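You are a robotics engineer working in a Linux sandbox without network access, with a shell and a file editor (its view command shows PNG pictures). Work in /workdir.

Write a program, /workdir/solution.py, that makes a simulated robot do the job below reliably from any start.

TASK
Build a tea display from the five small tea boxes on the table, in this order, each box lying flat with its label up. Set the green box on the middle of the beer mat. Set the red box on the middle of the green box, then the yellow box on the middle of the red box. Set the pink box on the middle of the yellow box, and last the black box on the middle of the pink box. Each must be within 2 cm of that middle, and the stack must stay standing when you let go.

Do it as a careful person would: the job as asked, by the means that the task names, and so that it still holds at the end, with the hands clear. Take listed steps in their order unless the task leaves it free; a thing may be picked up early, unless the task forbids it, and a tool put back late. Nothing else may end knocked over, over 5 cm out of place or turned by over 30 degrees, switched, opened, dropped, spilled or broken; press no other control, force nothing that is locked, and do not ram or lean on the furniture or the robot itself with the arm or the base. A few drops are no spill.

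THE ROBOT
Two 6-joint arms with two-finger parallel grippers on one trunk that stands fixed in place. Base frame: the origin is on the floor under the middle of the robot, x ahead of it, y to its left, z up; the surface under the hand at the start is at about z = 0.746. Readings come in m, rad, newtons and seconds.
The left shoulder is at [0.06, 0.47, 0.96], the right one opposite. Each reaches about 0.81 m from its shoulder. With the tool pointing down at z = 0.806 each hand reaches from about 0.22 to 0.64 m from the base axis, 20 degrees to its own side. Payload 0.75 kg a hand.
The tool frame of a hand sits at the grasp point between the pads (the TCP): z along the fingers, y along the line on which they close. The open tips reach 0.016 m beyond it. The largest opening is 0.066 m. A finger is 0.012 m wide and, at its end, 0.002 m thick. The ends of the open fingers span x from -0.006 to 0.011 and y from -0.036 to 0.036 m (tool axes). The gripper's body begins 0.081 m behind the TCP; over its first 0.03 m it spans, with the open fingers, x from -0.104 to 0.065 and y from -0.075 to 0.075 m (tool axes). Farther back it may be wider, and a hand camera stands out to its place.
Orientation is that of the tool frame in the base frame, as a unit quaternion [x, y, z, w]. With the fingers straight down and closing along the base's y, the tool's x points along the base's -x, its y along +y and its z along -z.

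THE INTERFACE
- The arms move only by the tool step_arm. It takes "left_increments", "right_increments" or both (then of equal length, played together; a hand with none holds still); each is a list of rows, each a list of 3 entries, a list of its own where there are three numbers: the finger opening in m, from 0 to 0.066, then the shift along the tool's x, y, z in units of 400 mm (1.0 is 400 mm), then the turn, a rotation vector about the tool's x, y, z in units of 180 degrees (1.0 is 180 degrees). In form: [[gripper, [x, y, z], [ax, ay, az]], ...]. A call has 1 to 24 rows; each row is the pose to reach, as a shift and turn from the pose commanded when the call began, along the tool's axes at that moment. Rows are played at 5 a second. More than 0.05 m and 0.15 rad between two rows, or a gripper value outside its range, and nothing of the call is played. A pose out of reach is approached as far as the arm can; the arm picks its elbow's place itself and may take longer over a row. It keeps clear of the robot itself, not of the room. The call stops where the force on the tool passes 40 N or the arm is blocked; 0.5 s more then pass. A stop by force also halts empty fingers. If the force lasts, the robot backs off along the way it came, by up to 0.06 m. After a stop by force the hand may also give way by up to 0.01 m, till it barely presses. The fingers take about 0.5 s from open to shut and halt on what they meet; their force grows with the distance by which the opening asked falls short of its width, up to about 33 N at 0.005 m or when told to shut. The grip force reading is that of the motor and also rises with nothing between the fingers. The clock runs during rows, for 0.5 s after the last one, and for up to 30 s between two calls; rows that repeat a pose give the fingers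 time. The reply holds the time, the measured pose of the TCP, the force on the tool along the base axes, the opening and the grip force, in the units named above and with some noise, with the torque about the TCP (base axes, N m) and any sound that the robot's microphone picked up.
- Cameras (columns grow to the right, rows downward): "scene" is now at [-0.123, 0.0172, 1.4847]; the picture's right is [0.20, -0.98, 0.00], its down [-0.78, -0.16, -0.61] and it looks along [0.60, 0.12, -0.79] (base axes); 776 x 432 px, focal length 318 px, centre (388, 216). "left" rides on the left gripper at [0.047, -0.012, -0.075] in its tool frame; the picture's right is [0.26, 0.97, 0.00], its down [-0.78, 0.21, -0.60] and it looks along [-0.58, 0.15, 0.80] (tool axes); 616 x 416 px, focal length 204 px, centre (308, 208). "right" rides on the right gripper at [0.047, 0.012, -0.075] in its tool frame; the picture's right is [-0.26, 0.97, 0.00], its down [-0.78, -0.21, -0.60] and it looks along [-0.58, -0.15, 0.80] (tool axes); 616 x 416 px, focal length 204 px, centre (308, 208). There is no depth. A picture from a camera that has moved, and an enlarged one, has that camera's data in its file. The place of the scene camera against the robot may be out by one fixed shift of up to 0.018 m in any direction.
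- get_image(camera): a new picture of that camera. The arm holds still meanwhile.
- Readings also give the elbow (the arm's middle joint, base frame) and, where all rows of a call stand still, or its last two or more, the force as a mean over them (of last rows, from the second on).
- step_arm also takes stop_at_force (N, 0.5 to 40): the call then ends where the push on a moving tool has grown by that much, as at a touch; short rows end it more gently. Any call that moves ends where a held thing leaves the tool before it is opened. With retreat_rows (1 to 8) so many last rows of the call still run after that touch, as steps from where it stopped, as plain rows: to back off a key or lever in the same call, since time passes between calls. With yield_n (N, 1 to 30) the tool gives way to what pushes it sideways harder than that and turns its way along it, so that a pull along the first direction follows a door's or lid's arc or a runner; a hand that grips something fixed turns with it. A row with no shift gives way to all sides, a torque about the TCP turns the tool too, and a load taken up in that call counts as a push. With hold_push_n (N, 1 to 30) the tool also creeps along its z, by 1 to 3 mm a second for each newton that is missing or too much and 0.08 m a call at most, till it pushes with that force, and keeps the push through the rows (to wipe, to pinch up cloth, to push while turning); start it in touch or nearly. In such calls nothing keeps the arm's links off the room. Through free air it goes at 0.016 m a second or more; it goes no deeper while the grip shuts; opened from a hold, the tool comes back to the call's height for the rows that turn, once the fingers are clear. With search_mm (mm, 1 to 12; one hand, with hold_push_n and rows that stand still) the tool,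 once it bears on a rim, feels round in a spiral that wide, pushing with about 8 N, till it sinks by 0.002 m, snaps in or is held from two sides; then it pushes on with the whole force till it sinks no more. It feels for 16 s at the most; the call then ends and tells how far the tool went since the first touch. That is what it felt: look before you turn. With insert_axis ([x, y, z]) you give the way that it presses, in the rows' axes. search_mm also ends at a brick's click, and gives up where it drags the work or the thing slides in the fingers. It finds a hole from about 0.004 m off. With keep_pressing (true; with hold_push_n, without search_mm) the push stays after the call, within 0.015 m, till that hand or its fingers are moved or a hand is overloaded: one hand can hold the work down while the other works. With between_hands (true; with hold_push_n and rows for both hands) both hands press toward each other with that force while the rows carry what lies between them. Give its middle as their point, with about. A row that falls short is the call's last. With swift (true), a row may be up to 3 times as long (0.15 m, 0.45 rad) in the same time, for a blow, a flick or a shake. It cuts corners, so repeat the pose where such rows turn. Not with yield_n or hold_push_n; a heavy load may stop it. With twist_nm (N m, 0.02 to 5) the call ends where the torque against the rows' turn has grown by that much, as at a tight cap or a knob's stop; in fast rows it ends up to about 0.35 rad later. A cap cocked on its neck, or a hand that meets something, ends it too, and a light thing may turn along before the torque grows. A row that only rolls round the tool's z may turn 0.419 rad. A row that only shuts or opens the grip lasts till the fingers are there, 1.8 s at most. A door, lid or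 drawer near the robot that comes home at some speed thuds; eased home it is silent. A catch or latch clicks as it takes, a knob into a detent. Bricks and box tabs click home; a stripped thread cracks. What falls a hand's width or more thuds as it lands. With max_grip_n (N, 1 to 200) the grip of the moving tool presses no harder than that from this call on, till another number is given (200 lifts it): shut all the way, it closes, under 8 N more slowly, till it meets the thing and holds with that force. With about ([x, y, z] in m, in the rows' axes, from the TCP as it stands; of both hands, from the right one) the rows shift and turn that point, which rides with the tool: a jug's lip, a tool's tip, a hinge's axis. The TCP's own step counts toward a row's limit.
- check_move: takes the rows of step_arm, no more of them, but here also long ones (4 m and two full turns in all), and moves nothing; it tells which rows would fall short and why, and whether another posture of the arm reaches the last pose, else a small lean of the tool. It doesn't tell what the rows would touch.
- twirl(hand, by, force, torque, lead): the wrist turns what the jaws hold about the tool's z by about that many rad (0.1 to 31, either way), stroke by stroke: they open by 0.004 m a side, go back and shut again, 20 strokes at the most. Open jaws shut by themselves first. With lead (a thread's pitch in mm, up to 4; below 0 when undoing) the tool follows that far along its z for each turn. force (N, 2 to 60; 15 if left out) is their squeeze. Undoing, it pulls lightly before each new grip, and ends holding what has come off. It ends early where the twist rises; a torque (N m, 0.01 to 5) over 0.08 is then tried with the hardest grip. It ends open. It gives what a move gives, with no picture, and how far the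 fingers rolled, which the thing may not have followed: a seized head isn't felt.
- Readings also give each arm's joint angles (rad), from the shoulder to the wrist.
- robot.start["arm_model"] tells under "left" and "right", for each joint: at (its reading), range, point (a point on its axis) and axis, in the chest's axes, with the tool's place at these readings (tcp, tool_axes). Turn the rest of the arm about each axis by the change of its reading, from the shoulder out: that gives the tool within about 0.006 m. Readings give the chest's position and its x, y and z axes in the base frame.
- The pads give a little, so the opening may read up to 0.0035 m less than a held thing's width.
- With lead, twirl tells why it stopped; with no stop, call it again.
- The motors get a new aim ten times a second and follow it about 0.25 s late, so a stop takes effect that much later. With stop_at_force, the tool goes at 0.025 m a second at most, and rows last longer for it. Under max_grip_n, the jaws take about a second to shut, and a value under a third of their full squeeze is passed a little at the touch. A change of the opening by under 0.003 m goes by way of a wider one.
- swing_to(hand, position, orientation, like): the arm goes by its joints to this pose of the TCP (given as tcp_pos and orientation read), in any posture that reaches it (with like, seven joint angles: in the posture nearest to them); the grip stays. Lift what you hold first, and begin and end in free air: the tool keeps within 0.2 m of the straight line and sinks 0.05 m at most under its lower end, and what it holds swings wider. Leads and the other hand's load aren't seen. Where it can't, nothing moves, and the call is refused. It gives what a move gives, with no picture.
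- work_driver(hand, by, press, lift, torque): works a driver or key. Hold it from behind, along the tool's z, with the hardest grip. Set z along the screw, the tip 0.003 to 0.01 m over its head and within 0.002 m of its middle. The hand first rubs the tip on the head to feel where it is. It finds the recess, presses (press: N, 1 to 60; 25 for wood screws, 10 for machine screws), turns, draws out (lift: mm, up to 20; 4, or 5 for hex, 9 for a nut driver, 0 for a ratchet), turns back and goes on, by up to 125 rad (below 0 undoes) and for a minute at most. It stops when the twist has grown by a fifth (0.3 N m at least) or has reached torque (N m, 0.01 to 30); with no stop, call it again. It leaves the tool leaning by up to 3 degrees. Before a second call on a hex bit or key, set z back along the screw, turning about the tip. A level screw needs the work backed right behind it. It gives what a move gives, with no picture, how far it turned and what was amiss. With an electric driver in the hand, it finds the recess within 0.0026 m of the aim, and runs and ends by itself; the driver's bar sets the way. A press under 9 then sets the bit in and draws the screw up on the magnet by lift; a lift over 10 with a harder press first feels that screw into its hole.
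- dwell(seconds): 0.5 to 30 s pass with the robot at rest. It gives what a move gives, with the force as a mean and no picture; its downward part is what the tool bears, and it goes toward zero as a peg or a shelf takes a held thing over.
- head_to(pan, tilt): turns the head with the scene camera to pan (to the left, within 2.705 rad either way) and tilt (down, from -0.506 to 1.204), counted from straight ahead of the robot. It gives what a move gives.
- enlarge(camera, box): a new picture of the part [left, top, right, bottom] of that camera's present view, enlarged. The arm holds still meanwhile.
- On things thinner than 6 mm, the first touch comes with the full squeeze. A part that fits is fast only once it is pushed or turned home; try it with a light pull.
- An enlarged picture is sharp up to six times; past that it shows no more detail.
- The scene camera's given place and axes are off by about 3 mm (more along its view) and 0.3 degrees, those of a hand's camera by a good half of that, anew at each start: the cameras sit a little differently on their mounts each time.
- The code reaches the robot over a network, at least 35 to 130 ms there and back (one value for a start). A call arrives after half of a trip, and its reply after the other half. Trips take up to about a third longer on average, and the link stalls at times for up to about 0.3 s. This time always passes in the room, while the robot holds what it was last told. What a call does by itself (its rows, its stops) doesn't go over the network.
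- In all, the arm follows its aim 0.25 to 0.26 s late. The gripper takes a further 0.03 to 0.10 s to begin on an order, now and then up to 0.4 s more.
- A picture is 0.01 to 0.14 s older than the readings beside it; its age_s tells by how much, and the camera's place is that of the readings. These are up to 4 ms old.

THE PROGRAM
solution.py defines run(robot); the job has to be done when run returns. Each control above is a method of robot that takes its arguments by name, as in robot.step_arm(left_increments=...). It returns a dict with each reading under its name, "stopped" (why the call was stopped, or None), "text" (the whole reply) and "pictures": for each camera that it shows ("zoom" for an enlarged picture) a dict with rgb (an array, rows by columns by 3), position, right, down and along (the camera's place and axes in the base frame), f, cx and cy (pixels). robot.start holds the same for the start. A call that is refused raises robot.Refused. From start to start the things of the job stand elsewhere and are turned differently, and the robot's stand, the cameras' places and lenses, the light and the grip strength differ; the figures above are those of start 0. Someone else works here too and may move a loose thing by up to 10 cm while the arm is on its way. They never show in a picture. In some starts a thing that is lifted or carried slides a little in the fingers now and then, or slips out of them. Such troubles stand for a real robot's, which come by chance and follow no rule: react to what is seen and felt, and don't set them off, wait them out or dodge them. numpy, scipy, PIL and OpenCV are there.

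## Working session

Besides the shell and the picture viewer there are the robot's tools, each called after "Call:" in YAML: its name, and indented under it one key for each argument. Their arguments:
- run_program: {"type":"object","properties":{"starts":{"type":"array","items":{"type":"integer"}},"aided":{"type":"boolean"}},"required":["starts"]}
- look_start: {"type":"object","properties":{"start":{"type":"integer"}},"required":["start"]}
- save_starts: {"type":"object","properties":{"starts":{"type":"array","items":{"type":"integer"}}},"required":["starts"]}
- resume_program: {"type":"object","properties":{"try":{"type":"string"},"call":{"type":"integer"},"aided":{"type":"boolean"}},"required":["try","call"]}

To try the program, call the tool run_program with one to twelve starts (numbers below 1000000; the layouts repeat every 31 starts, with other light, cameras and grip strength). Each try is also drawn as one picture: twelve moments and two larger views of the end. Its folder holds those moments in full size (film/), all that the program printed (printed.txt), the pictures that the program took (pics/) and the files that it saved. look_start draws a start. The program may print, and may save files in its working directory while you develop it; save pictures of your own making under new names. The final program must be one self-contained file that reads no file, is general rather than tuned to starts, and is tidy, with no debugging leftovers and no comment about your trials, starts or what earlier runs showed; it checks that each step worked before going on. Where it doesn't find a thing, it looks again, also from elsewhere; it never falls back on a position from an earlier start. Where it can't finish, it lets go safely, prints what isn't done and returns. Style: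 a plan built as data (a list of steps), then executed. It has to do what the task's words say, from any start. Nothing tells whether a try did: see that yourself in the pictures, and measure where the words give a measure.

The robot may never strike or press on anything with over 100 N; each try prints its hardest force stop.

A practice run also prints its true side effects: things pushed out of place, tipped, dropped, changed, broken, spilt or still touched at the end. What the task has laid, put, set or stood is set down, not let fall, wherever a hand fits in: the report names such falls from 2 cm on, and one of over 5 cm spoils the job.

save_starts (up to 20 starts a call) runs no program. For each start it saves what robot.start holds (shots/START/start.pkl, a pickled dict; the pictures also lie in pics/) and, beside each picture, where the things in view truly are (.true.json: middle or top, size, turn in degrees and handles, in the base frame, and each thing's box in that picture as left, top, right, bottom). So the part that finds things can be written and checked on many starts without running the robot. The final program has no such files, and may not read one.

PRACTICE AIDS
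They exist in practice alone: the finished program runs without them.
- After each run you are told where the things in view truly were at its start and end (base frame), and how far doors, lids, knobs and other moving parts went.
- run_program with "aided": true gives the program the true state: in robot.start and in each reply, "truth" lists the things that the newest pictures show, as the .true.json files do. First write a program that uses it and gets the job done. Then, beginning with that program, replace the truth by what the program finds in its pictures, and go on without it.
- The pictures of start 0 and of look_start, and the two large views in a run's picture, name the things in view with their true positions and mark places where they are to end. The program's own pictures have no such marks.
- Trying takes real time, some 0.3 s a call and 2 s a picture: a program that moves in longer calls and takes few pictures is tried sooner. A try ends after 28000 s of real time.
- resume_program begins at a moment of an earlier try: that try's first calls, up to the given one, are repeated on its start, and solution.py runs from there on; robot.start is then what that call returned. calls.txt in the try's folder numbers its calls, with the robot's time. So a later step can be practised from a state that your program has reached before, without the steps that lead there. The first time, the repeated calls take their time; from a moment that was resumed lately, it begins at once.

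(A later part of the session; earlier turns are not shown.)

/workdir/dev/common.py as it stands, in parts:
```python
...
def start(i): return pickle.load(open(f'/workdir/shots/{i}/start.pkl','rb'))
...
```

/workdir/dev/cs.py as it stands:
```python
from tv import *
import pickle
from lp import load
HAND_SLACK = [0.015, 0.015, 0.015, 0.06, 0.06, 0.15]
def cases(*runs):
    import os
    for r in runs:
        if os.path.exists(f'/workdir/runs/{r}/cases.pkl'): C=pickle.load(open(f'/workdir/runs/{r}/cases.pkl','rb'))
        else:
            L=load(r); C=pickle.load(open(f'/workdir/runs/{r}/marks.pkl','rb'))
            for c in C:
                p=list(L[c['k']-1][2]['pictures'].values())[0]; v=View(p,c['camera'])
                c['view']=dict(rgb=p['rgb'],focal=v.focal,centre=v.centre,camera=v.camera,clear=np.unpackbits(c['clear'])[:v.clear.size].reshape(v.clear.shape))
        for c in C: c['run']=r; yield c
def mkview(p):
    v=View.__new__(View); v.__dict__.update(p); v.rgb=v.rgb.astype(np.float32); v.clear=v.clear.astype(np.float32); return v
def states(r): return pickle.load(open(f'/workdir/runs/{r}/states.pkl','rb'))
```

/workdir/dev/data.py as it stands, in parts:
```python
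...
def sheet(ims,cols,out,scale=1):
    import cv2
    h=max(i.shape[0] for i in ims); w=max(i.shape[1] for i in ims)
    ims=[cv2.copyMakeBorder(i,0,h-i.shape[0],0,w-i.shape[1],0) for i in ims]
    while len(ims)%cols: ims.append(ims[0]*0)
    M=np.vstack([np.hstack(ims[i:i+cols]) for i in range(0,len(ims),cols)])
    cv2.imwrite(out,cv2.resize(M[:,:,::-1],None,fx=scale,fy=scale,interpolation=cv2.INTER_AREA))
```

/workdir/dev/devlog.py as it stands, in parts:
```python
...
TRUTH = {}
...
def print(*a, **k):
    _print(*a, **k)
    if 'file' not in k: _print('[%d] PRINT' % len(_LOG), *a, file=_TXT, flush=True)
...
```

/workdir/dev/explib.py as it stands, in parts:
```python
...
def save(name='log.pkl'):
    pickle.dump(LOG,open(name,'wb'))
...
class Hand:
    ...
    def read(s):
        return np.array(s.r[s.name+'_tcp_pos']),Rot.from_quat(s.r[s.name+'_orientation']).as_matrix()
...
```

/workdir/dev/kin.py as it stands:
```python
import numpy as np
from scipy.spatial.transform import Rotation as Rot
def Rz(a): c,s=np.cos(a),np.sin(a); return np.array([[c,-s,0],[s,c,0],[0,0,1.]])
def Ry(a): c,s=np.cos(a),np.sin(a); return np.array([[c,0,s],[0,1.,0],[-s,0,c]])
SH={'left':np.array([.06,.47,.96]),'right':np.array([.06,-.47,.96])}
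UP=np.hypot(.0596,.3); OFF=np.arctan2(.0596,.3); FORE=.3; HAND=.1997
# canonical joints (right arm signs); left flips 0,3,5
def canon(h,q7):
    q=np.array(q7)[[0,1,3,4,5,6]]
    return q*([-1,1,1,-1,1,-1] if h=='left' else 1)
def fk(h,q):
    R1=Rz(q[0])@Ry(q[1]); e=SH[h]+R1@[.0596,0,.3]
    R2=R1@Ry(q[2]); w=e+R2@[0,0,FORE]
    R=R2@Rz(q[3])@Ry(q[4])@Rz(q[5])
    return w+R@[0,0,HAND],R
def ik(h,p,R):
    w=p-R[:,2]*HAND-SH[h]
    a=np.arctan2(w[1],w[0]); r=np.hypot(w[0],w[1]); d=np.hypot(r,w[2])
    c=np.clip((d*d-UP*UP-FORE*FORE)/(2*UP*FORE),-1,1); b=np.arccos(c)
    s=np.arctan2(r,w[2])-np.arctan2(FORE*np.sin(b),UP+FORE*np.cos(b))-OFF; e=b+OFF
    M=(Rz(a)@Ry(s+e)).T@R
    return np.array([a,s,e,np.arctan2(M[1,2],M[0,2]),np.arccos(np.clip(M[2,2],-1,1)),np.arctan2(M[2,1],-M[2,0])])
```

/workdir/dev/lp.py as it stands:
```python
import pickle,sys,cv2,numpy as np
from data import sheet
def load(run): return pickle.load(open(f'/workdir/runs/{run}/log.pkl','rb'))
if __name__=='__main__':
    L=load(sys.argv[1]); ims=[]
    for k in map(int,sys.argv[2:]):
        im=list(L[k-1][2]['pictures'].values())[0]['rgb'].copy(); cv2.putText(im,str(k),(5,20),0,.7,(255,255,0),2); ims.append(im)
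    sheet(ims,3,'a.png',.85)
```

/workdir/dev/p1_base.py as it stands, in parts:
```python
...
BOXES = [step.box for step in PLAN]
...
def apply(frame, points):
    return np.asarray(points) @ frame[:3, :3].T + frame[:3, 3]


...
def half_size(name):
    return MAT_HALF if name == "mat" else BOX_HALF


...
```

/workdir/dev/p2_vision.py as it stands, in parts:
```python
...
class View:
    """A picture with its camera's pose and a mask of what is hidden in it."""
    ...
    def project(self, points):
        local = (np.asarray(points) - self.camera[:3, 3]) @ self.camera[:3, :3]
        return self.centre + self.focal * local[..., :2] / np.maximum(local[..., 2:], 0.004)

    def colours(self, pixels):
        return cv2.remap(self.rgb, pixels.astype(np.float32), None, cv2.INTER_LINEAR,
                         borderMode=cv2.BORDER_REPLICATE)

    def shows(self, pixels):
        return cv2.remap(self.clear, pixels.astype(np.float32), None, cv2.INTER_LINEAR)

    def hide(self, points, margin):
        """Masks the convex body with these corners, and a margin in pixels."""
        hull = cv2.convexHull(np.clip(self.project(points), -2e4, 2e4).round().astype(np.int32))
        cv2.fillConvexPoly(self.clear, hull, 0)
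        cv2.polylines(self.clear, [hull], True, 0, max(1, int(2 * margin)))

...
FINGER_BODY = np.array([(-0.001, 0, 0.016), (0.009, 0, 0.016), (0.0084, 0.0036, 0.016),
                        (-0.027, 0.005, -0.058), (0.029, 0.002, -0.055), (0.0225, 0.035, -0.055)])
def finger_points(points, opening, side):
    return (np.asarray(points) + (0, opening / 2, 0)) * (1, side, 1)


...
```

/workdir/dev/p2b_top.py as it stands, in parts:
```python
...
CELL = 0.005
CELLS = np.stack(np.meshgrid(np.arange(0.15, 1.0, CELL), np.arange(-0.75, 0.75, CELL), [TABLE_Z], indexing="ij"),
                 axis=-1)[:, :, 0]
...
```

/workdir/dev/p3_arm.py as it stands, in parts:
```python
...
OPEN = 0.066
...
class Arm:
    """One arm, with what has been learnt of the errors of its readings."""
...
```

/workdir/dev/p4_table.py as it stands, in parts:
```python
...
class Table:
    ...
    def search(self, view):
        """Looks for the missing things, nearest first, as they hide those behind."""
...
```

```bash
cd /workdir/dev; for s in 11 14 16; do echo "== $s"; grep -vE "  move" ../runs/012_start$s/dev.txt | cut -c1-420; done
cat > top.py <<'E'
import sys
from cs import *
for f in ('p2b_top.py','p3_arm.py','p4_table.py','p5_plan.py'): exec(open(f).read())
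def mapimg(things,inside,clutter):
    im=np.zeros(inside.shape+(3,),np.uint8); im[inside>0]=(90,70,50); im[inside>0.04]=(130,100,70)
    S=3; im=cv2.resize(im,None,fx=S,fy=S,interpolation=cv2.INTER_NEAREST)
    def poly(T,h,col):
        P=apply(T,np.array([(-1,-1,0),(-1,1,0),(1,1,0),(1,-1,0)])*h); c=((P[:,:2]-CELLS[0,0,:2])/CELL*S)[:,::-1]
        cv2.fillConvexPoly(im,c.astype(np.int32),col)
    for p,h in clutter: poly(p,h,(0,120,255))
    C=dict(green=(0,200,0),red=(220,0,0),yellow=(230,230,0),pink=(255,170,220),black=(20,20,20),mat=(255,255,255))
    for n in ['mat']+BOXES:
        if n in things: poly(things[n],half_size(n),C[n])
    return np.ascontiguousarray(im[::-1,::-1])
if __name__=='__main__':
    ims=[]
    for r in sys.argv[1:]:
        L=load(r); k,things,inside,clutter=states(r)[-1]
        z=[x[2]['pictures']['zoom']['rgb'] for x in L if x[0]=='enlarge']
        ims+=[z[0],cv2.resize(mapimg(things,inside,clutter),z[0].shape[1::-1])]
    sheet(ims,2,'a.png')
E
python3 top.py 012_start11 012_start14 012_start16
```

```text
== 11
[6] SURVEY missing [] gre (0.6594 -0.0816 0.7600) yaw 98.8 tilt 0.0 | red (0.6506 0.3964 0.7600) yaw 7.5 tilt 0.0 | yel (0.5409 -0.0432 0.7600) yaw 125.7 tilt 0.0 | pin (0.3855 0.2283 0.7600) yaw 102.1 tilt 0.0 | bla (0.3739 0.0244 0.7600) yaw 23.8 tilt 0.0 | mat (0.6227 0.0870 0.7475) yaw 66.4 tilt 0.0
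[6]  TRUTH gre (0.6370 -0.0850 0.7600) yaw 99.0 tilt 0.0 | red (0.6310 0.3850 0.7600) yaw -172.0 tilt 0.0 | yel (0.5210 -0.0470 0.7600) yaw 126.0 tilt 0.0 | pin (0.3690 0.2200 0.7600) yaw -78.0 tilt 0.0 | bla (0.3580 0.0200 0.7600) yaw 23.0 tilt 0.0 | mat (0.6020 0.0810 0.7470) yaw 67.0 tilt 0.0
[6] CARRY green right lean 45 onto None [ 0.425 -0.07   0.769] heights [0.797, 0.847, 0.847, 0.799]
[9]    sight green share 0.97 vis 1.00 off [9.2 0.4 0. ] turn [-1.3  0.3  1.7]
[11]    sight green None
[11] PRINT Trying again, as green is not where it was.
[15] SURVEY missing [] gre (0.7391 -0.0805 0.7600) yaw 100.5 tilt 0.0 | red (0.6539 0.3970 0.7600) yaw 7.3 tilt 0.0 | yel (0.5405 -0.0431 0.7600) yaw 125.9 tilt 0.0 | pin (0.3854 0.2277 0.7600) yaw 101.6 tilt 0.0 | bla (0.3739 0.0244 0.7600) yaw 23.5 tilt 0.0 | mat (0.6223 0.0871 0.7475) yaw 65.4 tilt 0.0
[15]  TRUTH gre (0.7150 -0.0840 0.7600) yaw 101.0 tilt 0.0 | red (0.6310 0.3850 0.7600) yaw -172.0 tilt 0.0 | yel (0.5210 -0.0470 0.7600) yaw 126.0 tilt 0.0 | pin (0.3690 0.2200 0.7600) yaw -78.0 tilt 0.0 | bla (0.3580 0.0200 0.7600) yaw 23.0 tilt 0.0 | mat (0.6020 0.0810 0.7470) yaw 67.0 tilt 0.0
[15] NO MOVE Step(box='green', onto='mat')
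[15] PRINT Not done: green onto mat
[15] PRINT Not done: red onto green
[15] PRINT Not done: yellow onto red
[15] PRINT Not done: pink onto yellow
[15] PRINT Not done: black onto pink
== 14
[6] SURVEY missing [] gre (0.5642 -0.0160 0.7600) yaw 39.7 tilt 0.0 | red (0.6686 0.2379 0.7600) yaw 4.0 tilt 0.0 | yel (0.3636 -0.0264 0.7600) yaw 39.3 tilt 0.0 | pin (0.3507 0.2199 0.7600) yaw 41.9 tilt 0.0 | bla (0.4640 0.0919 0.7600) yaw 49.2 tilt 0.0 | mat (0.5930 0.1377 0.7475) yaw 21.0 tilt 0.0
[6]  TRUTH gre (0.5540 -0.0110 0.7600) yaw -140.0 tilt 0.0 | red (0.6600 0.2420 0.7600) yaw 5.0 tilt 0.0 | yel (0.3540 -0.0220 0.7600) yaw 39.0 tilt 0.0 | pin (0.3400 0.2220 0.7600) yaw 42.0 tilt 0.0 | bla (0.4540 0.0960 0.7600) yaw 50.0 tilt 0.0 | mat (0.5830 0.1420 0.7470) yaw -69.0 tilt 0.0
[6] CARRY green left lean 38 onto mat [0.585 0.134 0.772] heights [0.797, 0.822, 0.822, 0.807, 0.807]
[9]    sight green share 0.99 vis 0.94 off [-8.7  8.5 -4. ] turn [0.5 0.4 0.5]
[11]    sight green share 0.94 vis 1.00 off [0.8 0.6 0.5] turn [-0.1  0.7 -0.5]
[13]    sight green share 0.92 vis 1.00 off [ 0.1 -0.2  0.1] turn [0.  0.3 0.1]
[20]    in hand green mm [ 0.2  1.  -2.8] deg [-0.2  0.1 -0. ]
[20]    sight mat share 0.98 vis 0.87 off [-1.7  2.6 -2.1] turn [0.3 0.7 0.5]
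[22]    in hand green mm [-0.   0.1 -0. ] deg [ 0.2 -0.   0. ]
[30] SURVEY missing [] gre (0.5934 0.1354 0.7630) yaw 115.4 tilt 0.0 | red (0.6713 0.2380 0.7600) yaw 4.4 tilt 0.0 | yel (0.3634 -0.0266 0.7600) yaw 39.1 tilt 0.0 | pin (0.3506 0.2198 0.7600) yaw 42.1 tilt 0.0 | bla (0.4644 0.0921 0.7600) yaw 49.4 tilt 0.0 | mat (0.5938 0.1373 0.7475) yaw 20.6 tilt 0.0
[30]  TRUTH gre (0.5830 0.1400 0.7630) yaw -64.0 tilt 0.0 | red (0.6600 0.2420 0.7600) yaw 5.0 tilt 0.0 | yel (0.3540 -0.0220 0.7600) yaw 39.0 tilt 0.0 | pin (0.3400 0.2220 0.7600) yaw 42.0 tilt 0.0 | bla (0.4540 0.0960 0.7600) yaw 50.0 tilt 0.0 | mat (0.5840 0.1420 0.7470) yaw -69.0 tilt 0.0
[30] NO MOVE Step(box='red', onto='green')
[30] PRINT Not done: red onto green
[30] PRINT Not done: yellow onto red
[30] PRINT Not done: pink onto yellow
[30] PRINT Not done: black onto pink
== 16
[13] SURVEY missing ['mat'] gre (0.6570 -0.1882 0.7600) yaw -4.5 tilt 0.0 | red (0.5931 0.2042 0.7600) yaw 104.4 tilt 0.0 | yel (0.3690 -0.1308 0.7600) yaw -4.9 tilt 0.0 | pin (0.5296 0.0972 0.7600) yaw 101.7 tilt 0.0 | bla (0.3855 -0.0223 0.7600) yaw 166.2 tilt 0.0
[13]  TRUTH gre (0.6510 -0.1840 0.7600) yaw -5.0 tilt 0.0 | red (0.5910 0.2030 0.7600) yaw 105.0 tilt 0.0 | yel (0.3690 -0.1280 0.7600) yaw -5.0 tilt 0.0 | pin (0.5280 0.0970 0.7600) yaw -80.0 tilt 0.0 | bla (0.3860 -0.0210 0.7600) yaw 166.0 tilt 0.0
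[13] PRINT Not done: green onto mat
[13] PRINT Not done: red onto green
[13] PRINT Not done: yellow onto red
[13] PRINT Not done: pink onto yellow
[13] PRINT Not done: black onto pink
```

View /workdir/dev/a.png

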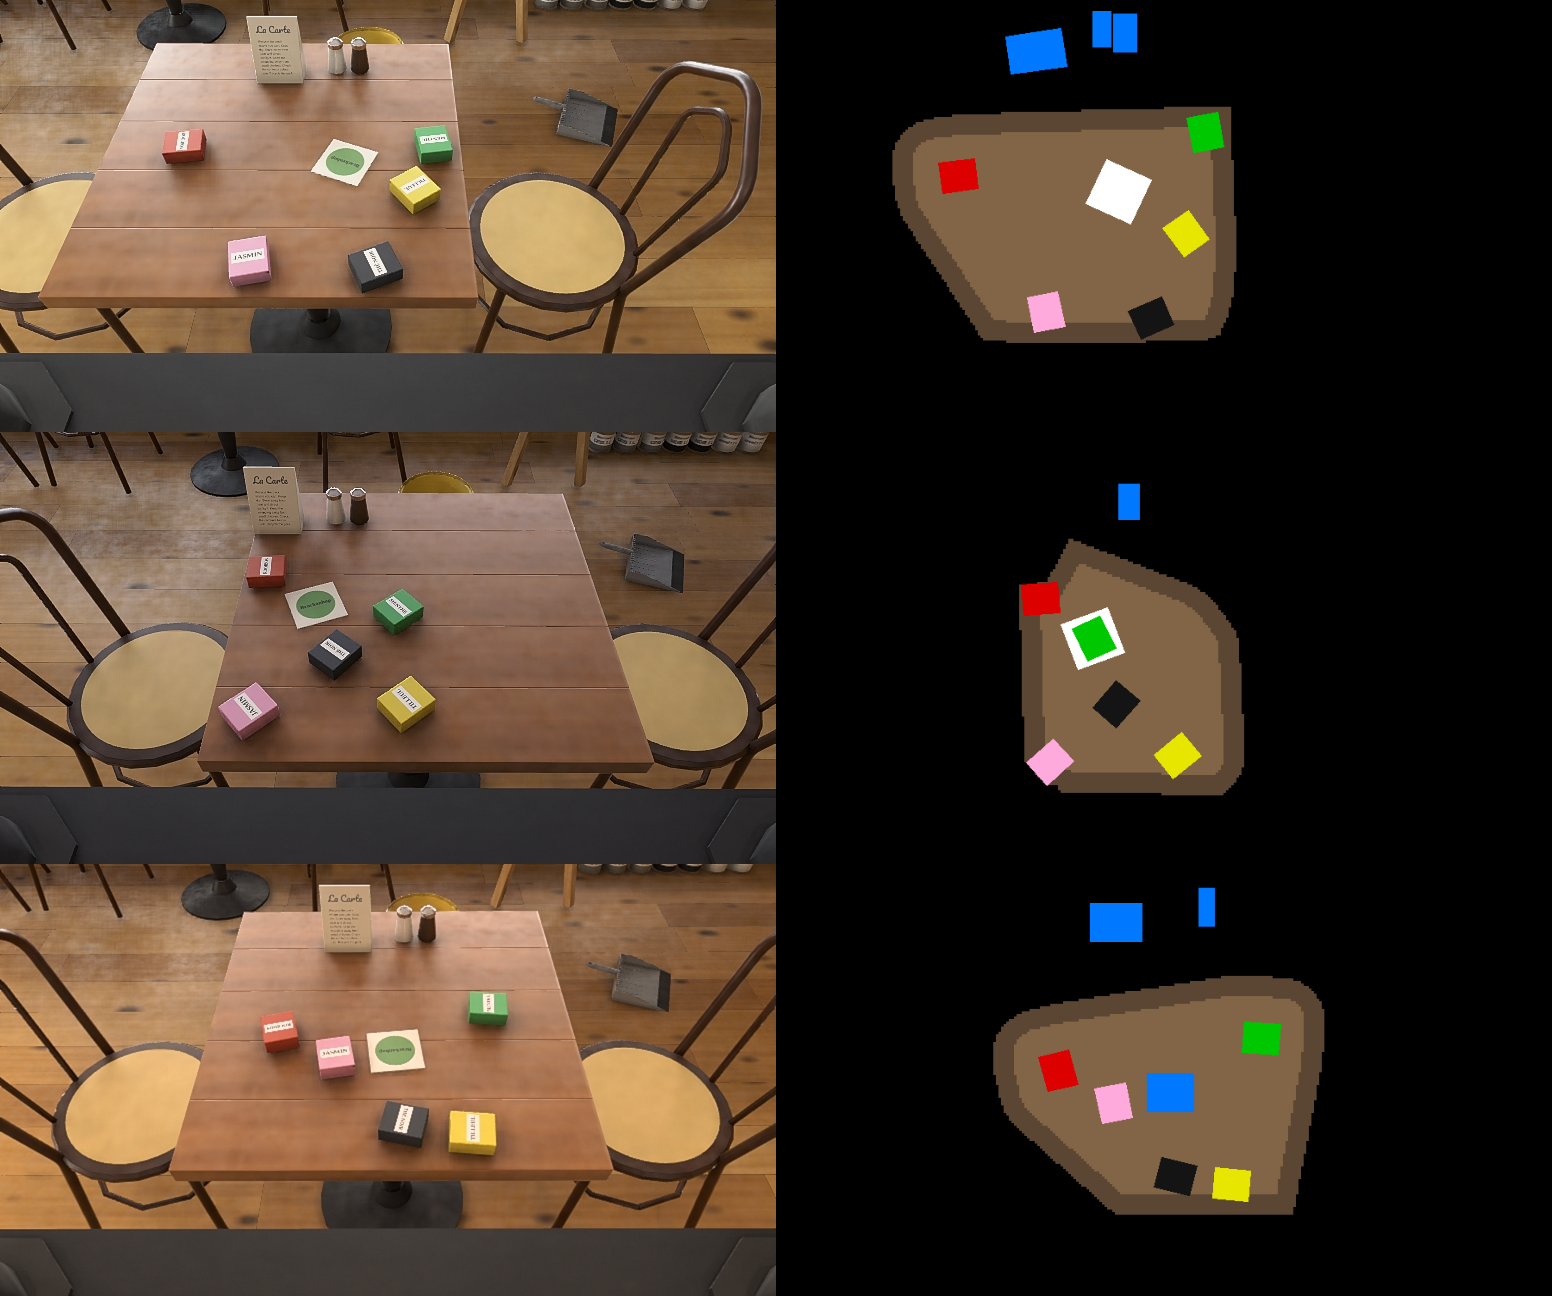

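Call:
save_starts:
  starts: [40,41,42,43,44,45,46,47,48,49,50,51,52,53,54,55,56,57,58,59]

```text
shots/40: start.pkl, pics/000_scene.true.json, pics/000_right.true.json, pics/000_left.true.json
shots/41: start.pkl, pics/000_scene.true.json, pics/000_right.true.json, pics/000_left.true.json
shots/42: start.pkl, pics/000_scene.true.json, pics/000_right.true.json, pics/000_left.true.json
shots/43: start.pkl, pics/000_scene.true.json, pics/000_right.true.json, pics/000_left.true.json
shots/44: start.pkl, pics/000_scene.true.json, pics/000_right.true.json, pics/000_left.true.json
shots/45: start.pkl, pics/000_scene.true.json, pics/000_right.true.json, pics/000_left.true.json
shots/46: start.pkl, pics/000_scene.true.json, pics/000_right.true.json, pics/000_left.true.json
shots/47: start.pkl, pics/000_scene.true.json, pics/000_right.true.json, pics/000_left.true.json
shots/48: start.pkl, pics/000_scene.true.json, pics/000_right.true.json, pics/000_left.true.json
shots/49: start.pkl, pics/000_scene.true.json, pics/000_right.true.json, pics/000_left.true.json
shots/50: start.pkl, pics/000_scene.true.json, pics/000_right.true.json, pics/000_left.true.json
shots/51: start.pkl, pics/000_scene.true.json, pics/000_right.true.json, pics/000_left.true.json
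shots/52: start.pkl, pics/000_scene.true.json, pics/000_right.true.json, pics/000_left.true.json
shots/53: start.pkl, pics/000_scene.true.json, pics/000_right.true.json, pics/000_left.true.json
shots/54: start.pkl, pics/000_scene.true.json, pics/000_right.true.json, pics/000_left.true.json
shots/55: start.pkl, pics/000_scene.true.json, pics/000_right.true.json, pics/000_left.true.json
shots/56: start.pkl, pics/000_scene.true.json, pics/000_right.true.json, pics/000_left.true.json
shots/57: start.pkl, pics/000_scene.true.json, pics/000_right.true.json, pics/000_left.true.json
shots/58: start.pkl, pics/000_scene.true.json, pics/000_right.true.json, pics/000_left.true.json
shots/59: start.pkl, pics/000_scene.true.json, pics/000_right.true.json, pics/000_left.true.json
```

Call:
save_starts:
  starts: [60,61,62,63,64,65,66,67,68,69,70,71,72,73,74,75,76,77,78,79]

```text
shots/60: start.pkl, pics/000_scene.true.json, pics/000_right.true.json, pics/000_left.true.json
shots/61: start.pkl, pics/000_scene.true.json, pics/000_right.true.json, pics/000_left.true.json
shots/62: start.pkl, pics/000_scene.true.json, pics/000_right.true.json, pics/000_left.true.json
shots/63: start.pkl, pics/000_scene.true.json, pics/000_right.true.json, pics/000_left.true.json
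shots/64: start.pkl, pics/000_scene.true.json, pics/000_right.true.json, pics/000_left.true.json
shots/65: start.pkl, pics/000_scene.true.json, pics/000_right.true.json, pics/000_left.true.json
shots/66: start.pkl, pics/000_scene.true.json, pics/000_right.true.json, pics/000_left.true.json
shots/67: start.pkl, pics/000_scene.true.json, pics/000_right.true.json, pics/000_left.true.json
shots/68: start.pkl, pics/000_scene.true.json, pics/000_right.true.json, pics/000_left.true.json
shots/69: start.pkl, pics/000_scene.true.json, pics/000_right.true.json, pics/000_left.true.json
shots/70: start.pkl, pics/000_scene.true.json, pics/000_right.true.json, pics/000_left.true.json
shots/71: start.pkl, pics/000_scene.true.json, pics/000_right.true.json, pics/000_left.true.json
shots/72: start.pkl, pics/000_scene.true.json, pics/000_right.true.json, pics/000_left.true.json
shots/73: start.pkl, pics/000_scene.true.json, pics/000_right.true.json, pics/000_left.true.json
shots/74: start.pkl, pics/000_scene.true.json, pics/000_right.true.json, pics/000_left.true.json
shots/75: start.pkl, pics/000_scene.true.json, pics/000_right.true.json, pics/000_left.true.json
shots/76: start.pkl, pics/000_scene.true.json, pics/000_right.true.json, pics/000_left.true.json
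shots/77: start.pkl, pics/000_scene.true.json, pics/000_right.true.json, pics/000_left.true.json
shots/78: start.pkl, pics/000_scene.true.json, pics/000_right.true.json, pics/000_left.true.json
shots/79: start.pkl, pics/000_scene.true.json, pics/000_right.true.json, pics/000_left.true.json
```

Call:
save_starts:
  starts: [80,81,82,83,84,85,86,87,88,89,90,91,92,93,94,95,96,97,98,99]

```text
shots/80: start.pkl, pics/000_scene.true.json, pics/000_right.true.json, pics/000_left.true.json
shots/81: start.pkl, pics/000_scene.true.json, pics/000_right.true.json, pics/000_left.true.json
shots/82: start.pkl, pics/000_scene.true.json, pics/000_right.true.json, pics/000_left.true.json
shots/83: start.pkl, pics/000_scene.true.json, pics/000_right.true.json, pics/000_left.true.json
shots/84: start.pkl, pics/000_scene.true.json, pics/000_right.true.json, pics/000_left.true.json
shots/85: start.pkl, pics/000_scene.true.json, pics/000_right.true.json, pics/000_left.true.json
shots/86: start.pkl, pics/000_scene.true.json, pics/000_right.true.json, pics/000_left.true.json
shots/87: start.pkl, pics/000_scene.true.json, pics/000_right.true.json, pics/000_left.true.json
shots/88: start.pkl, pics/000_scene.true.json, pics/000_right.true.json, pics/000_left.true.json
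shots/89: start.pkl, pics/000_scene.true.json, pics/000_right.true.json, pics/000_left.true.json
shots/90: start.pkl, pics/000_scene.true.json, pics/000_right.true.json, pics/000_left.true.json
shots/91: start.pkl, pics/000_scene.true.json, pics/000_right.true.json, pics/000_left.true.json
shots/92: start.pkl, pics/000_scene.true.json, pics/000_right.true.json, pics/000_left.true.json
shots/93: start.pkl, pics/000_scene.true.json, pics/000_right.true.json, pics/000_left.true.json
shots/94: start.pkl, pics/000_scene.true.json, pics/000_right.true.json, pics/000_left.true.json
shots/95: start.pkl, pics/000_scene.true.json, pics/000_right.true.json, pics/000_left.true.json
shots/96: start.pkl, pics/000_scene.true.json, pics/000_right.true.json, pics/000_left.true.json
shots/97: start.pkl, pics/000_scene.true.json, pics/000_right.true.json, pics/000_left.true.json
shots/98: start.pkl, pics/000_scene.true.json, pics/000_right.true.json, pics/000_left.true.json
shots/99: start.pkl, pics/000_scene.true.json, pics/000_right.true.json, pics/000_left.true.json
```

```bash
cd /workdir/dev && cat common.py data.py col.py; df -h /workdir | tail -1; du -sh ../runs ../shots; grep -h "in hand" ../runs/012_start*/dev.txt | awk '{$1="";print}' | python3 -c "
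import sys,re,numpy as np
for l in sys.stdin:
    v=[float(x) for x in re.findall(r'-?\d+\.\d*',l)]
    if np.linalg.norm(v[:3])>4 or np.linalg.norm(v[3:])>3: print(l.strip())
"
```

```text
import pickle, json, numpy as np
NAMES={'mint packet':'green','rooibos packet':'red','linden packet':'yellow','jasmine packet':'pink','black tea packet':'black','beer mat':'mat'}
def start(i): return pickle.load(open(f'/workdir/shots/{i}/start.pkl','rb'))
def truth(i):
    th={}
    for c in ['scene','left','right']:
        for t in json.load(open(f'/workdir/shots/{i}/pics/000_{c}.true.json'))['things']: th[NAMES.get(t['name'],t['name'])]=t
    return th
import pickle,glob,numpy as np
from common import NAMES
def pics(pattern='../runs/004_*/log.pkl'):
    for f in sorted(glob.glob(pattern)):
        L=pickle.load(open(f,'rb')); run=f.split('/')[2]
        for tag,name,kw,r in L:
            if name in('get_image','enlarge'):
                p=list(r['pictures'].values())[0]
                yield run,tag,kw['camera'],p,r,{NAMES.get(t['name'],t['name']):t for t in r.get('truth',[])}
def sheet(ims,cols,out,scale=1):
    import cv2
    h=max(i.shape[0] for i in ims); w=max(i.shape[1] for i in ims)
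    ims=[cv2.copyMakeBorder(i,0,h-i.shape[0],0,w-i.shape[1],0) for i in ims]
    while len(ims)%cols: ims.append(ims[0]*0)
    M=np.vstack([np.hstack(ims[i:i+cols]) for i in range(0,len(ims),cols)])
    cv2.imwrite(out,cv2.resize(M[:,:,::-1],None,fx=scale,fy=scale,interpolation=cv2.INTER_AREA))
from data import *
from vis0 import *
from kin import Rz
from scipy.optimize import least_squares
np.set_printoptions(suppress=True,precision=2,linewidth=200)
def ortho(v,c,z,half,res):
    a=np.arange(-half,half+1e-9,res); X,Y=np.meshgrid(a+c[0],a+c[1]); return v.sample(v.project(np.stack([X,Y,X*0+z],-1))),a
def rect(a,yaw,hx,hy,cy=0):
    X,Y=np.meshgrid(a,a); x=X*np.cos(yaw)+Y*np.sin(yaw); y=-X*np.sin(yaw)+Y*np.cos(yaw)
    m=((abs(x)<hx)&(abs(y-cy)<hy)).astype(np.float32); return m/m.sum()
S={}; ims=[]
for run,tag,cam,c,r,T in pics():
    if not(tag=='things' or tag[-2:] in('81','87')): continue
    v=View(c)
    for n in ['green','red','yellow','pink','black']:
        if n not in T or (tag!='things' and not tag.startswith(n)): continue
        t=T[n]; im,a=ortho(v,t['centre'],.774,.08,.001); k=np.arange(-.045,.0451,.001)
        w=cv2.morphologyEx(im.min(2),cv2.MORPH_CLOSE,np.ones((5,5))); best=(-9,)
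        for y in np.radians(t['yaw']+np.arange(-8,9,4)):
            f=lambda *x:cv2.filter2D(w,-1,rect(k,y,*x))
            s=np.log(f(.026,.009)+10)-np.log(np.maximum(f(.026,.008,.019),f(.026,.008,-.019))+10)
            s=s[50:-50,50:-50]; j=np.unravel_index(s.argmax(),s.shape)
            if s[j]>best[0]: best=(s[j],j[0]+50,j[1]+50,y)
        s,i,j,y=best; patch=im[i-45:i+46,j-45:j+46]
        fl=np.median(patch[(rect(k,y,.025,.008,.022)+rect(k,y,.025,.008,-.022))>0],0)
        lb=np.percentile(patch[rect(k,y,.024,.007)>0],75,axis=0)
        tb=np.median(patch[rect(k,y,.045,.05)==0],0)
        for key,x in((n,fl),('label',lb),('table',tb)): S.setdefault(key,[]).append(x)
        S.setdefault('c_'+n,[]).append(s)
for n,x in S.items():
    x=np.array(x)
    if n[:2]=='c_': print(n,np.percentile(x,[0,10,50,100])); continue
    h=cv2.cvtColor(x[None].astype(np.float32)/255,cv2.COLOR_RGB2HSV)[0]; h[:,0]=(h[:,0]+90)%360-90
    print(n,'H',np.percentile(h[:,0],[0,10,50,90,100]),'S',np.percentile(h[:,1],[0,10,50,90,100]),'V',np.percentile(h[:,2],[0,10,50,90,100]))
/dev/vda        252G  4.0G   78G   5% /
2.2G	../runs
360M	../shots
in hand red mm [ 0.2 -0.4 -3.3] deg [ 3.1 0. -0. ]
in hand pink mm [ 0.3 -0.3 -4.4] deg [ 3.7 0. -0.3]
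in hand green mm [ -0.1 1.6 -12.5] deg [-14.8 -0.1 -0. ]
in hand red mm [-0.1 -0.3 -3.8] deg [ 3.1 -0.1 0. ]
in hand black mm [ 0.2 -0.5 -3.2] deg [ 3. 0.1 -0.2]
in hand red mm [ 0.4 -0.8 -2. ] deg [ 3.3 0. -0.1]
```

```bash
cd /workdir/dev && cat > wb.py <<'E'
from cs import *
import glob,os
runs=[os.path.basename(r) for r in sorted(glob.glob('../runs/008_*')+glob.glob('../runs/012_*'))]
out={}
for r in runs:
    L=load(r); k,things,_,_=states(r)[0]
    wide=[x[2]['pictures']['scene'] for x in L if x[0]=='get_image' and 'scene' in x[2]['pictures']][0]
    z=[x[2]['pictures']['zoom'] for x in L if x[0]=='enlarge'][0]
    hands={s:L[0][2]['pictures'][s] for s in ('left','right')}
    out[r]=dict(wide=wide,zoom=z,things=things,hands=hands,start=L[0][2]['pictures']['scene'])
pickle.dump(out,open('wb.pkl','wb'))
E
python3 wb.py; cat > wb2.py <<'E'
from cs import *
D=pickle.load(open('wb.pkl','rb'))
def ch(c): return '%5.0f r/g %.2f b/g %.2f'%(c[1],c[0]/c[1],c[2]/c[1])
def grid(hx,hy,z,cy=0): return np.stack(np.broadcast_arrays(np.linspace(-hx,hx,30)[:,None],cy+np.linspace(-hy,hy,12),z),-1)
for r,d in D.items():
    w,z=View(d['wide']),View(d['zoom'])
    pl=np.median(w.colours(w.project(grid(.04,.2,.833)+(.1,0,0))).reshape(-1,3),0)
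    pz=np.median(z.rgb[-25:,250:500].reshape(-1,3),0)
    lb=np.median([np.percentile(z.colours(z.project(apply(t,grid(.022,.007,.014)))).reshape(-1,3),75,axis=0) for n,t in d['things'].items() if n!='mat'],0)
    bk=np.median(z.colours(z.project(apply(d['things']['black'],grid(.022,.007,.014,.022)))).reshape(-1,3),0)
    print(r[4:].ljust(8),'plate',ch(pl),'| zoom',ch(pz),'| label',ch(lb),'| black',ch(bk))
E
python3 wb2.py
```

```text
start2   plate    62 r/g 0.97 b/g 0.98 | zoom    61 r/g 0.97 b/g 0.98 | label   245 r/g 1.00 b/g 0.96 | black    73 r/g 0.97 b/g 1.02
start3   plate    56 r/g 0.98 b/g 1.03 | zoom    53 r/g 0.98 b/g 1.02 | label   235 r/g 1.01 b/g 0.97 | black    65 r/g 0.98 b/g 1.06
start4   plate    81 r/g 0.92 b/g 1.03 | zoom    84 r/g 0.92 b/g 1.02 | label   255 r/g 1.00 b/g 1.00 | black   101 r/g 0.92 b/g 1.06
start6   plate    54 r/g 0.96 b/g 1.03 | zoom    53 r/g 0.96 b/g 1.04 | label   235 r/g 0.99 b/g 0.99 | black    65 r/g 0.95 b/g 1.06
start7   plate    61 r/g 1.02 b/g 0.98 | zoom    61 r/g 1.02 b/g 0.98 | label   255 r/g 1.00 b/g 0.96 | black    86 r/g 0.99 b/g 1.02
start8   plate    60 r/g 1.01 b/g 0.95 | zoom    57 r/g 1.00 b/g 0.95 | label   251 r/g 1.01 b/g 0.94 | black    80 r/g 0.99 b/g 0.99
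start10  plate    58 r/g 0.98 b/g 1.03 | zoom    58 r/g 0.98 b/g 1.03 | label   241 r/g 1.00 b/g 0.99 | black    75 r/g 0.97 b/g 1.06
start11  plate    61 r/g 1.02 b/g 1.00 | zoom    62 r/g 1.02 b/g 1.00 | label   241 r/g 1.02 b/g 0.98 | black    88 r/g 1.01 b/g 1.02
start12  plate    65 r/g 1.02 b/g 1.04 | zoom    62 r/g 1.02 b/g 1.05 | label   252 r/g 1.01 b/g 0.99 | black    87 r/g 1.00 b/g 1.07
start13  plate    47 r/g 1.00 b/g 0.98 | zoom    48 r/g 0.98 b/g 0.96 | label   218 r/g 1.02 b/g 0.94 | black    67 r/g 0.98 b/g 1.01
start14  plate    45 r/g 1.03 b/g 1.04 | zoom    45 r/g 1.02 b/g 1.04 | label   208 r/g 1.04 b/g 0.99 | black    70 r/g 1.00 b/g 1.08
start15  plate    59 r/g 1.02 b/g 1.02 | zoom    56 r/g 1.02 b/g 1.00 | label   249 r/g 1.02 b/g 0.96 | black    71 r/g 1.01 b/g 1.05
start16  plate    63 r/g 1.11 b/g 0.93 | zoom    58 r/g 1.10 b/g 0.91 | label   238 r/g 1.07 b/g 0.91 | black    84 r/g 1.08 b/g 0.96
start17  plate    46 r/g 0.99 b/g 1.13 | zoom    46 r/g 0.98 b/g 1.13 | label   216 r/g 1.01 b/g 1.02 | black    52 r/g 1.00 b/g 1.14
start18  plate    73 r/g 0.98 b/g 1.02 | zoom    75 r/g 0.97 b/g 1.01 | label   255 r/g 1.00 b/g 0.99 | black   106 r/g 0.97 b/g 1.04
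start19  plate    66 r/g 1.01 b/g 0.96 | zoom    63 r/g 1.02 b/g 0.97 | label   255 r/g 1.00 b/g 0.98 | black    87 r/g 0.99 b/g 0.98
start20  plate    51 r/g 1.03 b/g 0.93 | zoom    53 r/g 1.02 b/g 0.92 | label   223 r/g 1.03 b/g 0.92 | black    73 r/g 1.01 b/g 0.95
start9   plate    51 r/g 1.02 b/g 0.94 | zoom    50 r/g 1.02 b/g 0.94 | label   224 r/g 1.03 b/g 0.91 | black    62 r/g 1.01 b/g 0.97
```

```bash
cd /workdir/dev && cat > wb3.py <<'E'
from cs import *
from common import start
for f in ('p2b_top.py','p3_arm.py'): exec(open(f).read())
def grid(hx,hy,z,cy=0): return np.stack(np.broadcast_arrays(np.linspace(-hx,hx,30)[:,None],cy+np.linspace(-hy,hy,12),z),-1)
R=[]; ims=[]
for i in range(100):
    s=start(i); w=View(s['pictures']['scene'])
    px=w.project(grid(.03,.2,.833)+(.12,0,0)); ok=w.shows(px)>.99
    pl=np.median(w.colours(px)[ok],0); row=[i,pl[1],pl[0]/pl[1],pl[2]/pl[1]]
    for side in ('left','right'):
        class Rb: start=s
        a=Arm(Rb,side); v=View(s['pictures'][side],a.mount)
        for sd in (-1,1): v.hide(finger_points(FINGER_BODY,OPEN,sd),0)
        m=ndimage.binary_erosion(v.clear<.5,iterations=6); c=v.rgb[m]
        c=c[(c.max(1)-c.min(1)<.25*c.max(1))&(c[:,1]>25)]
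        f=c.mean(0); row+=[f[1],f[0]/f[1],f[2]/f[1]]
    R.append(row)
R=np.array(R); np.set_printoptions(precision=3)
print(np.percentile(R[:,1:],[0,5,50,95,100],axis=0)); print(np.corrcoef(R[:,[2,5,8,3,6,9]].T))
np.save('casts.npy',R)
ids=[int(R[np.argmax(R[:,5]),0]),int(R[np.argmin(R[:,5]),0]),int(R[np.argmax(R[:,6]),0]),int(R[np.argmin(R[:,6]),0]),int(R[np.argmax(R[:,4]),0]),int(R[np.argmin(R[:,4]),0])]
print(ids, R[ids][:,4:7])
sheet([start(i)['pictures']['left']['rgb'] for i in ids],3,'a.png',.85)
E
python3 wb3.py
```

```text
[[ 45.569   0.879   0.887  39.181   0.926   0.898  39.645   0.954   0.882]
 [ 48.178   0.94    0.936  45.964   0.963   0.912  44.548   0.985   0.905]
 [ 60.955   0.989   1.001  57.529   1.019   0.968  55.905   1.032   0.953]
 [ 76.945   1.065   1.044  72.124   1.077   1.02   70.103   1.088   1.   ]
 [100.868   1.131   1.136  82.215   1.121   1.058  80.255   1.109   1.052]]
[[ 1.     0.32   0.25  -0.585 -0.159 -0.085]
 [ 0.32   1.     0.264 -0.361 -0.664 -0.171]
 [ 0.25   0.264  1.    -0.29  -0.192 -0.471]
 [-0.585 -0.361 -0.29   1.     0.621  0.643]
 [-0.159 -0.664 -0.192  0.621  1.     0.605]
 [-0.085 -0.171 -0.471  0.643  0.605  1.   ]]
[16, 32, 17, 89, 43, 56] [[69.304  1.121  0.924]
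 [61.135  0.926  1.023]
 [65.132  0.959  1.058]
 [56.528  1.081  0.898]
 [82.215  1.061  0.944]
 [39.181  0.97   1.013]]
```

View /workdir/dev/a.png

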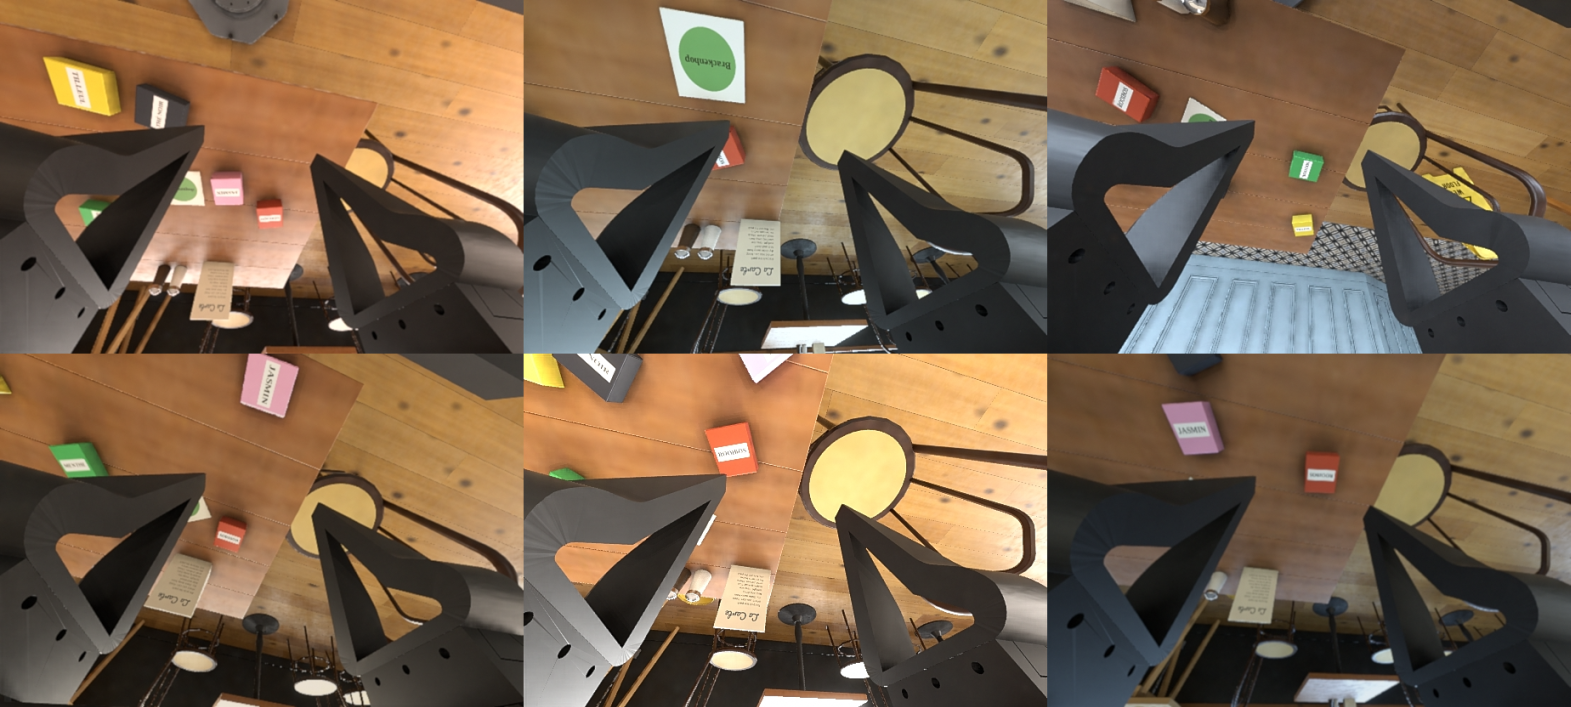

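```bash
cd /workdir/dev && python3 - <<'E'
import re,glob,numpy as np
R=[]
for f in glob.glob('../runs/0*/dev.txt'):
    for l in open(f):
        m=re.search(r'elbow (\S+) lag \[(.*?)\] F \[(.*?)\]',l)
        if m: R.append([float(m.group(1)),np.linalg.norm([float(x) for x in m.group(3).split()])])
R=np.array(R)
for a in np.arange(.55,1.3,.05):
    s=R[(R[:,0]>=a)&(R[:,0]<a+.05),1]
    if len(s): print('%.2f n=%d'%(a,len(s)),np.percentile(s,[50,90,100]).round())
E
grep -l STOPPED ../runs/0*/dev.txt; grep -h -B3 -A1 STOPPED ../runs/0*/dev.txt | cut -c1-230 | head -40
echo; for r in ../runs/012_start* ../runs/008_start* ../runs/007_start*; do python3 - $r <<'E'
import sys,re,numpy as np
t=open(sys.argv[1]+'/dev.txt').read().splitlines()
prev=None
for i,l in enumerate(t):
    if ' TRUTH' in l:
        cur={n:np.array([float(a),float(b)]) for n,a,b in re.findall(r'(\w+) \((\S+) (\S+) \S+\)',l)}
        if prev and mv:
            m=mv.split()
            for n in cur:
                d=cur[n]-prev.get(n,cur[n])
                if m[1]=='SLIDE' and m[2][:3]==n: print(sys.argv[1][8:],mv[:70],'->',d.round(3))
                elif np.linalg.norm(d)>.012 and (m[2][:3]!=n or bad): print(sys.argv[1][8:],'MOVED',n,prev[n],d.round(3),'during',mv[:40])
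        prev=cur; bad=False; mv=None
    if 'SLIDE' in l or 'CARRY' in l: mv=l
    if 'Trying' in l: bad=True
E
done
```

```text
0.65 n=2 [32. 36. 37.]
0.70 n=23 [32. 33. 37.]
0.75 n=106 [27. 33. 38.]
0.80 n=310 [20. 32. 37.]
0.85 n=416 [17. 31. 36.]
0.90 n=341 [20. 30. 35.]
0.95 n=274 [15. 27. 33.]
1.00 n=303 [19. 27. 32.]
1.05 n=198 [15. 27. 31.]
1.10 n=114 [17. 26. 31.]
1.15 n=124 [21. 26. 28.]
1.20 n=68 [ 9. 24. 26.]
1.25 n=57 [12. 23. 25.]
../runs/006_start0/dev.txt
[154]   move r t 211.2 [ 0.623 -0.12   0.8  ] err mm [-2.5 -1.3 -0.3] deg [ 0.1 -1.3 -0.4] dz 1.2 elbow 0.40 lag [ -5 -59 141   2 -91 -11] F [22 12  5] w 0.0583
[155]   move r t 212.2 [ 0.623 -0.12   0.796] err mm [-2.3 -1.  -5.7] deg [ 0.1 -1.1 -0.3] dz 6.2 elbow 0.43 lag [  -6 -105  218    0 -140  -18] F [-2 -4  6] w 0.0583
[156] opened mm [ 2.6  0.6 -0.9] deg [ 0.1 -0.   0.2]
[157] STOPPED step_arm stopped in row 9 (right hand): the force on the tool passed its limit at 40 N (the readings are from after the stop); the commanded pose is now the measured one
[157]   move r t 216.1 [ 0.623 -0.12   0.85 ] err mm [13.2  0.   7.7] deg [-0.  -0.  -0.4] dz -11.7 elbow 0.52 lag [0 0 0 0 0 0] F [-33 -20  -2] w 0.066

012_start10 [6] SLIDE green right lean 39 [-0.035  0.061  0.   ] -> [-0.034  0.059]
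012_start10 [43] SLIDE red left lean 26 [-0.085 -0.031  0.   ] -> [-0.082 -0.031]
012_start10 [130] SLIDE black left lean -0 [ 0.047 -0.017  0.   ] -> [ 0.042 -0.014]
012_start11 MOVED gre [ 0.637 -0.085] [0.078 0.001] during [6] CARRY green right lean 45 onto None 
012_start12 [6] SLIDE green right lean 39 [-0.054  0.045  0.   ] -> [-0.04   0.038]
012_start13 MOVED gre [ 0.636 -0.086] [-0.058 -0.027] during [6] CARRY green right lean 45 onto mat [
012_start13 [65] SLIDE red left lean 39 [-0.038 -0.032  0.   ] -> [-0.034 -0.034]
012_start17 [76] SLIDE pink right lean 39 [-0.103 -0.038  0.   ] -> [-0.102 -0.035]
012_start17 [115] SLIDE black left lean 46 [-0.075  0.13   0.   ] -> [-0.002  0.003]
012_start17 [131] SLIDE black left lean 46 [-0.075  0.13   0.   ] -> [-0.002  0.004]
012_start17 [147] SLIDE black left lean 46 [-0.065  0.113  0.   ] -> [-0.002  0.004]
012_start17 [162] SLIDE black left lean 39 [-0.065  0.113  0.   ] -> [-0.063  0.11 ]
012_start18 [6] SLIDE green right lean 39 [-0.035 -0.061  0.   ] -> [-0.007 -0.014]
012_start18 [21] SLIDE green right lean 39 [-0.038 -0.032  0.   ] -> [-0.032 -0.03 ]
012_start19 [33] SLIDE red left lean -0 [0.015 0.026 0.   ] -> [0.015 0.022]
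012_start19 MOVED pin [0.34  0.117] [-0.014 -0.079] during [95] CARRY pink left lean 45 onto yellow
012_start19 [104] SLIDE pink left lean -0 [-0.015 -0.026  0.   ] -> [-0.012 -0.026]
012_start20 [6] SLIDE green right lean 39 [-0.122  0.044  0.   ] -> [-0.116  0.043]
008_start2 [6] SLIDE green right lean 26 [-0.047 -0.017  0.   ] -> [-0.042 -0.013]
008_start3 [30] SLIDE red left lean 39 [-0.047  0.017  0.   ] -> [-0.043  0.011]
008_start6 [6] SLIDE green right lean 39 [-0.13   0.109  0.   ] -> [-0.114  0.102]
008_start6 MOVED red [0.652 0.255] [-0.082  0.038] during [45] CARRY red left lean 38 onto green [
008_start8 [28] SLIDE red right lean 26 [-0.069 -0.058  0.   ] -> [-0.066 -0.056]
007_start0 [6] SLIDE green right lean 26 [-0.009 -0.049  0.   ] -> [-0.005 -0.048]
007_start0 MOVED gre [ 0.615 -0.289] [ 0.051 -0.001] during [67] CARRY green right lean 30 onto mat 
007_start0 [76] SLIDE green right lean 26 [-0.07  0.    0.  ] -> [-0.067  0.   ]
007_start1 [6] SLIDE green right lean 52 [-0.065  0.113  0.   ] -> [-0.001  0.002]
007_start1 [21] SLIDE green right lean 52 [-0.065  0.113  0.   ] -> [0.    0.001]
007_start1 [36] SLIDE green right lean 52 [-0.065  0.113  0.   ] -> [0. 0.]
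007_start1 [51] SLIDE green right lean 52 [-0.065  0.113  0.   ] -> [-0.002  0.003]
007_start1 [66] SLIDE green right lean 52 [-0.065  0.113  0.   ] -> [0. 0.]
007_start1 [81] SLIDE green right lean 52 [-0.065  0.113  0.   ] -> [0. 0.]
007_start1 [96] SLIDE green right lean 52 [-0.065  0.113  0.   ] -> [0.    0.001]
007_start1 [111] SLIDE green right lean 52 [-0.065  0.113  0.   ] -> [0. 0.]
007_start1 [126] SLIDE green right lean 52 [-0.065  0.113  0.   ] -> [-0.002  0.002]
007_start1 [141] SLIDE green right lean 52 [-0.055  0.095  0.   ] -> [-0.001  0.002]
007_start1 [156] SLIDE green right lean 52 [-0.055  0.095  0.   ] -> [-0.001  0.002]
007_start1 [171] SLIDE green right lean 52 [-0.055  0.095  0.   ] -> [0. 0.]
007_start1 [186] SLIDE green right lean 52 [-0.055  0.095  0.   ] -> [-0.042  0.061]
007_start1 [201] SLIDE green right lean 39 [-0.025  0.043  0.   ] -> [-0.024  0.042]
007_start5 [6] SLIDE green right lean 39 [-0.13   0.109  0.   ] -> [-0.132  0.115]
007_start5 [48] SLIDE red left lean 26 [-0.07  0.    0.  ] -> [-0.052 -0.002]
007_start5 [85] SLIDE yellow right lean -0 [-0.075  0.13   0.   ] -> [-0.074  0.131]
```

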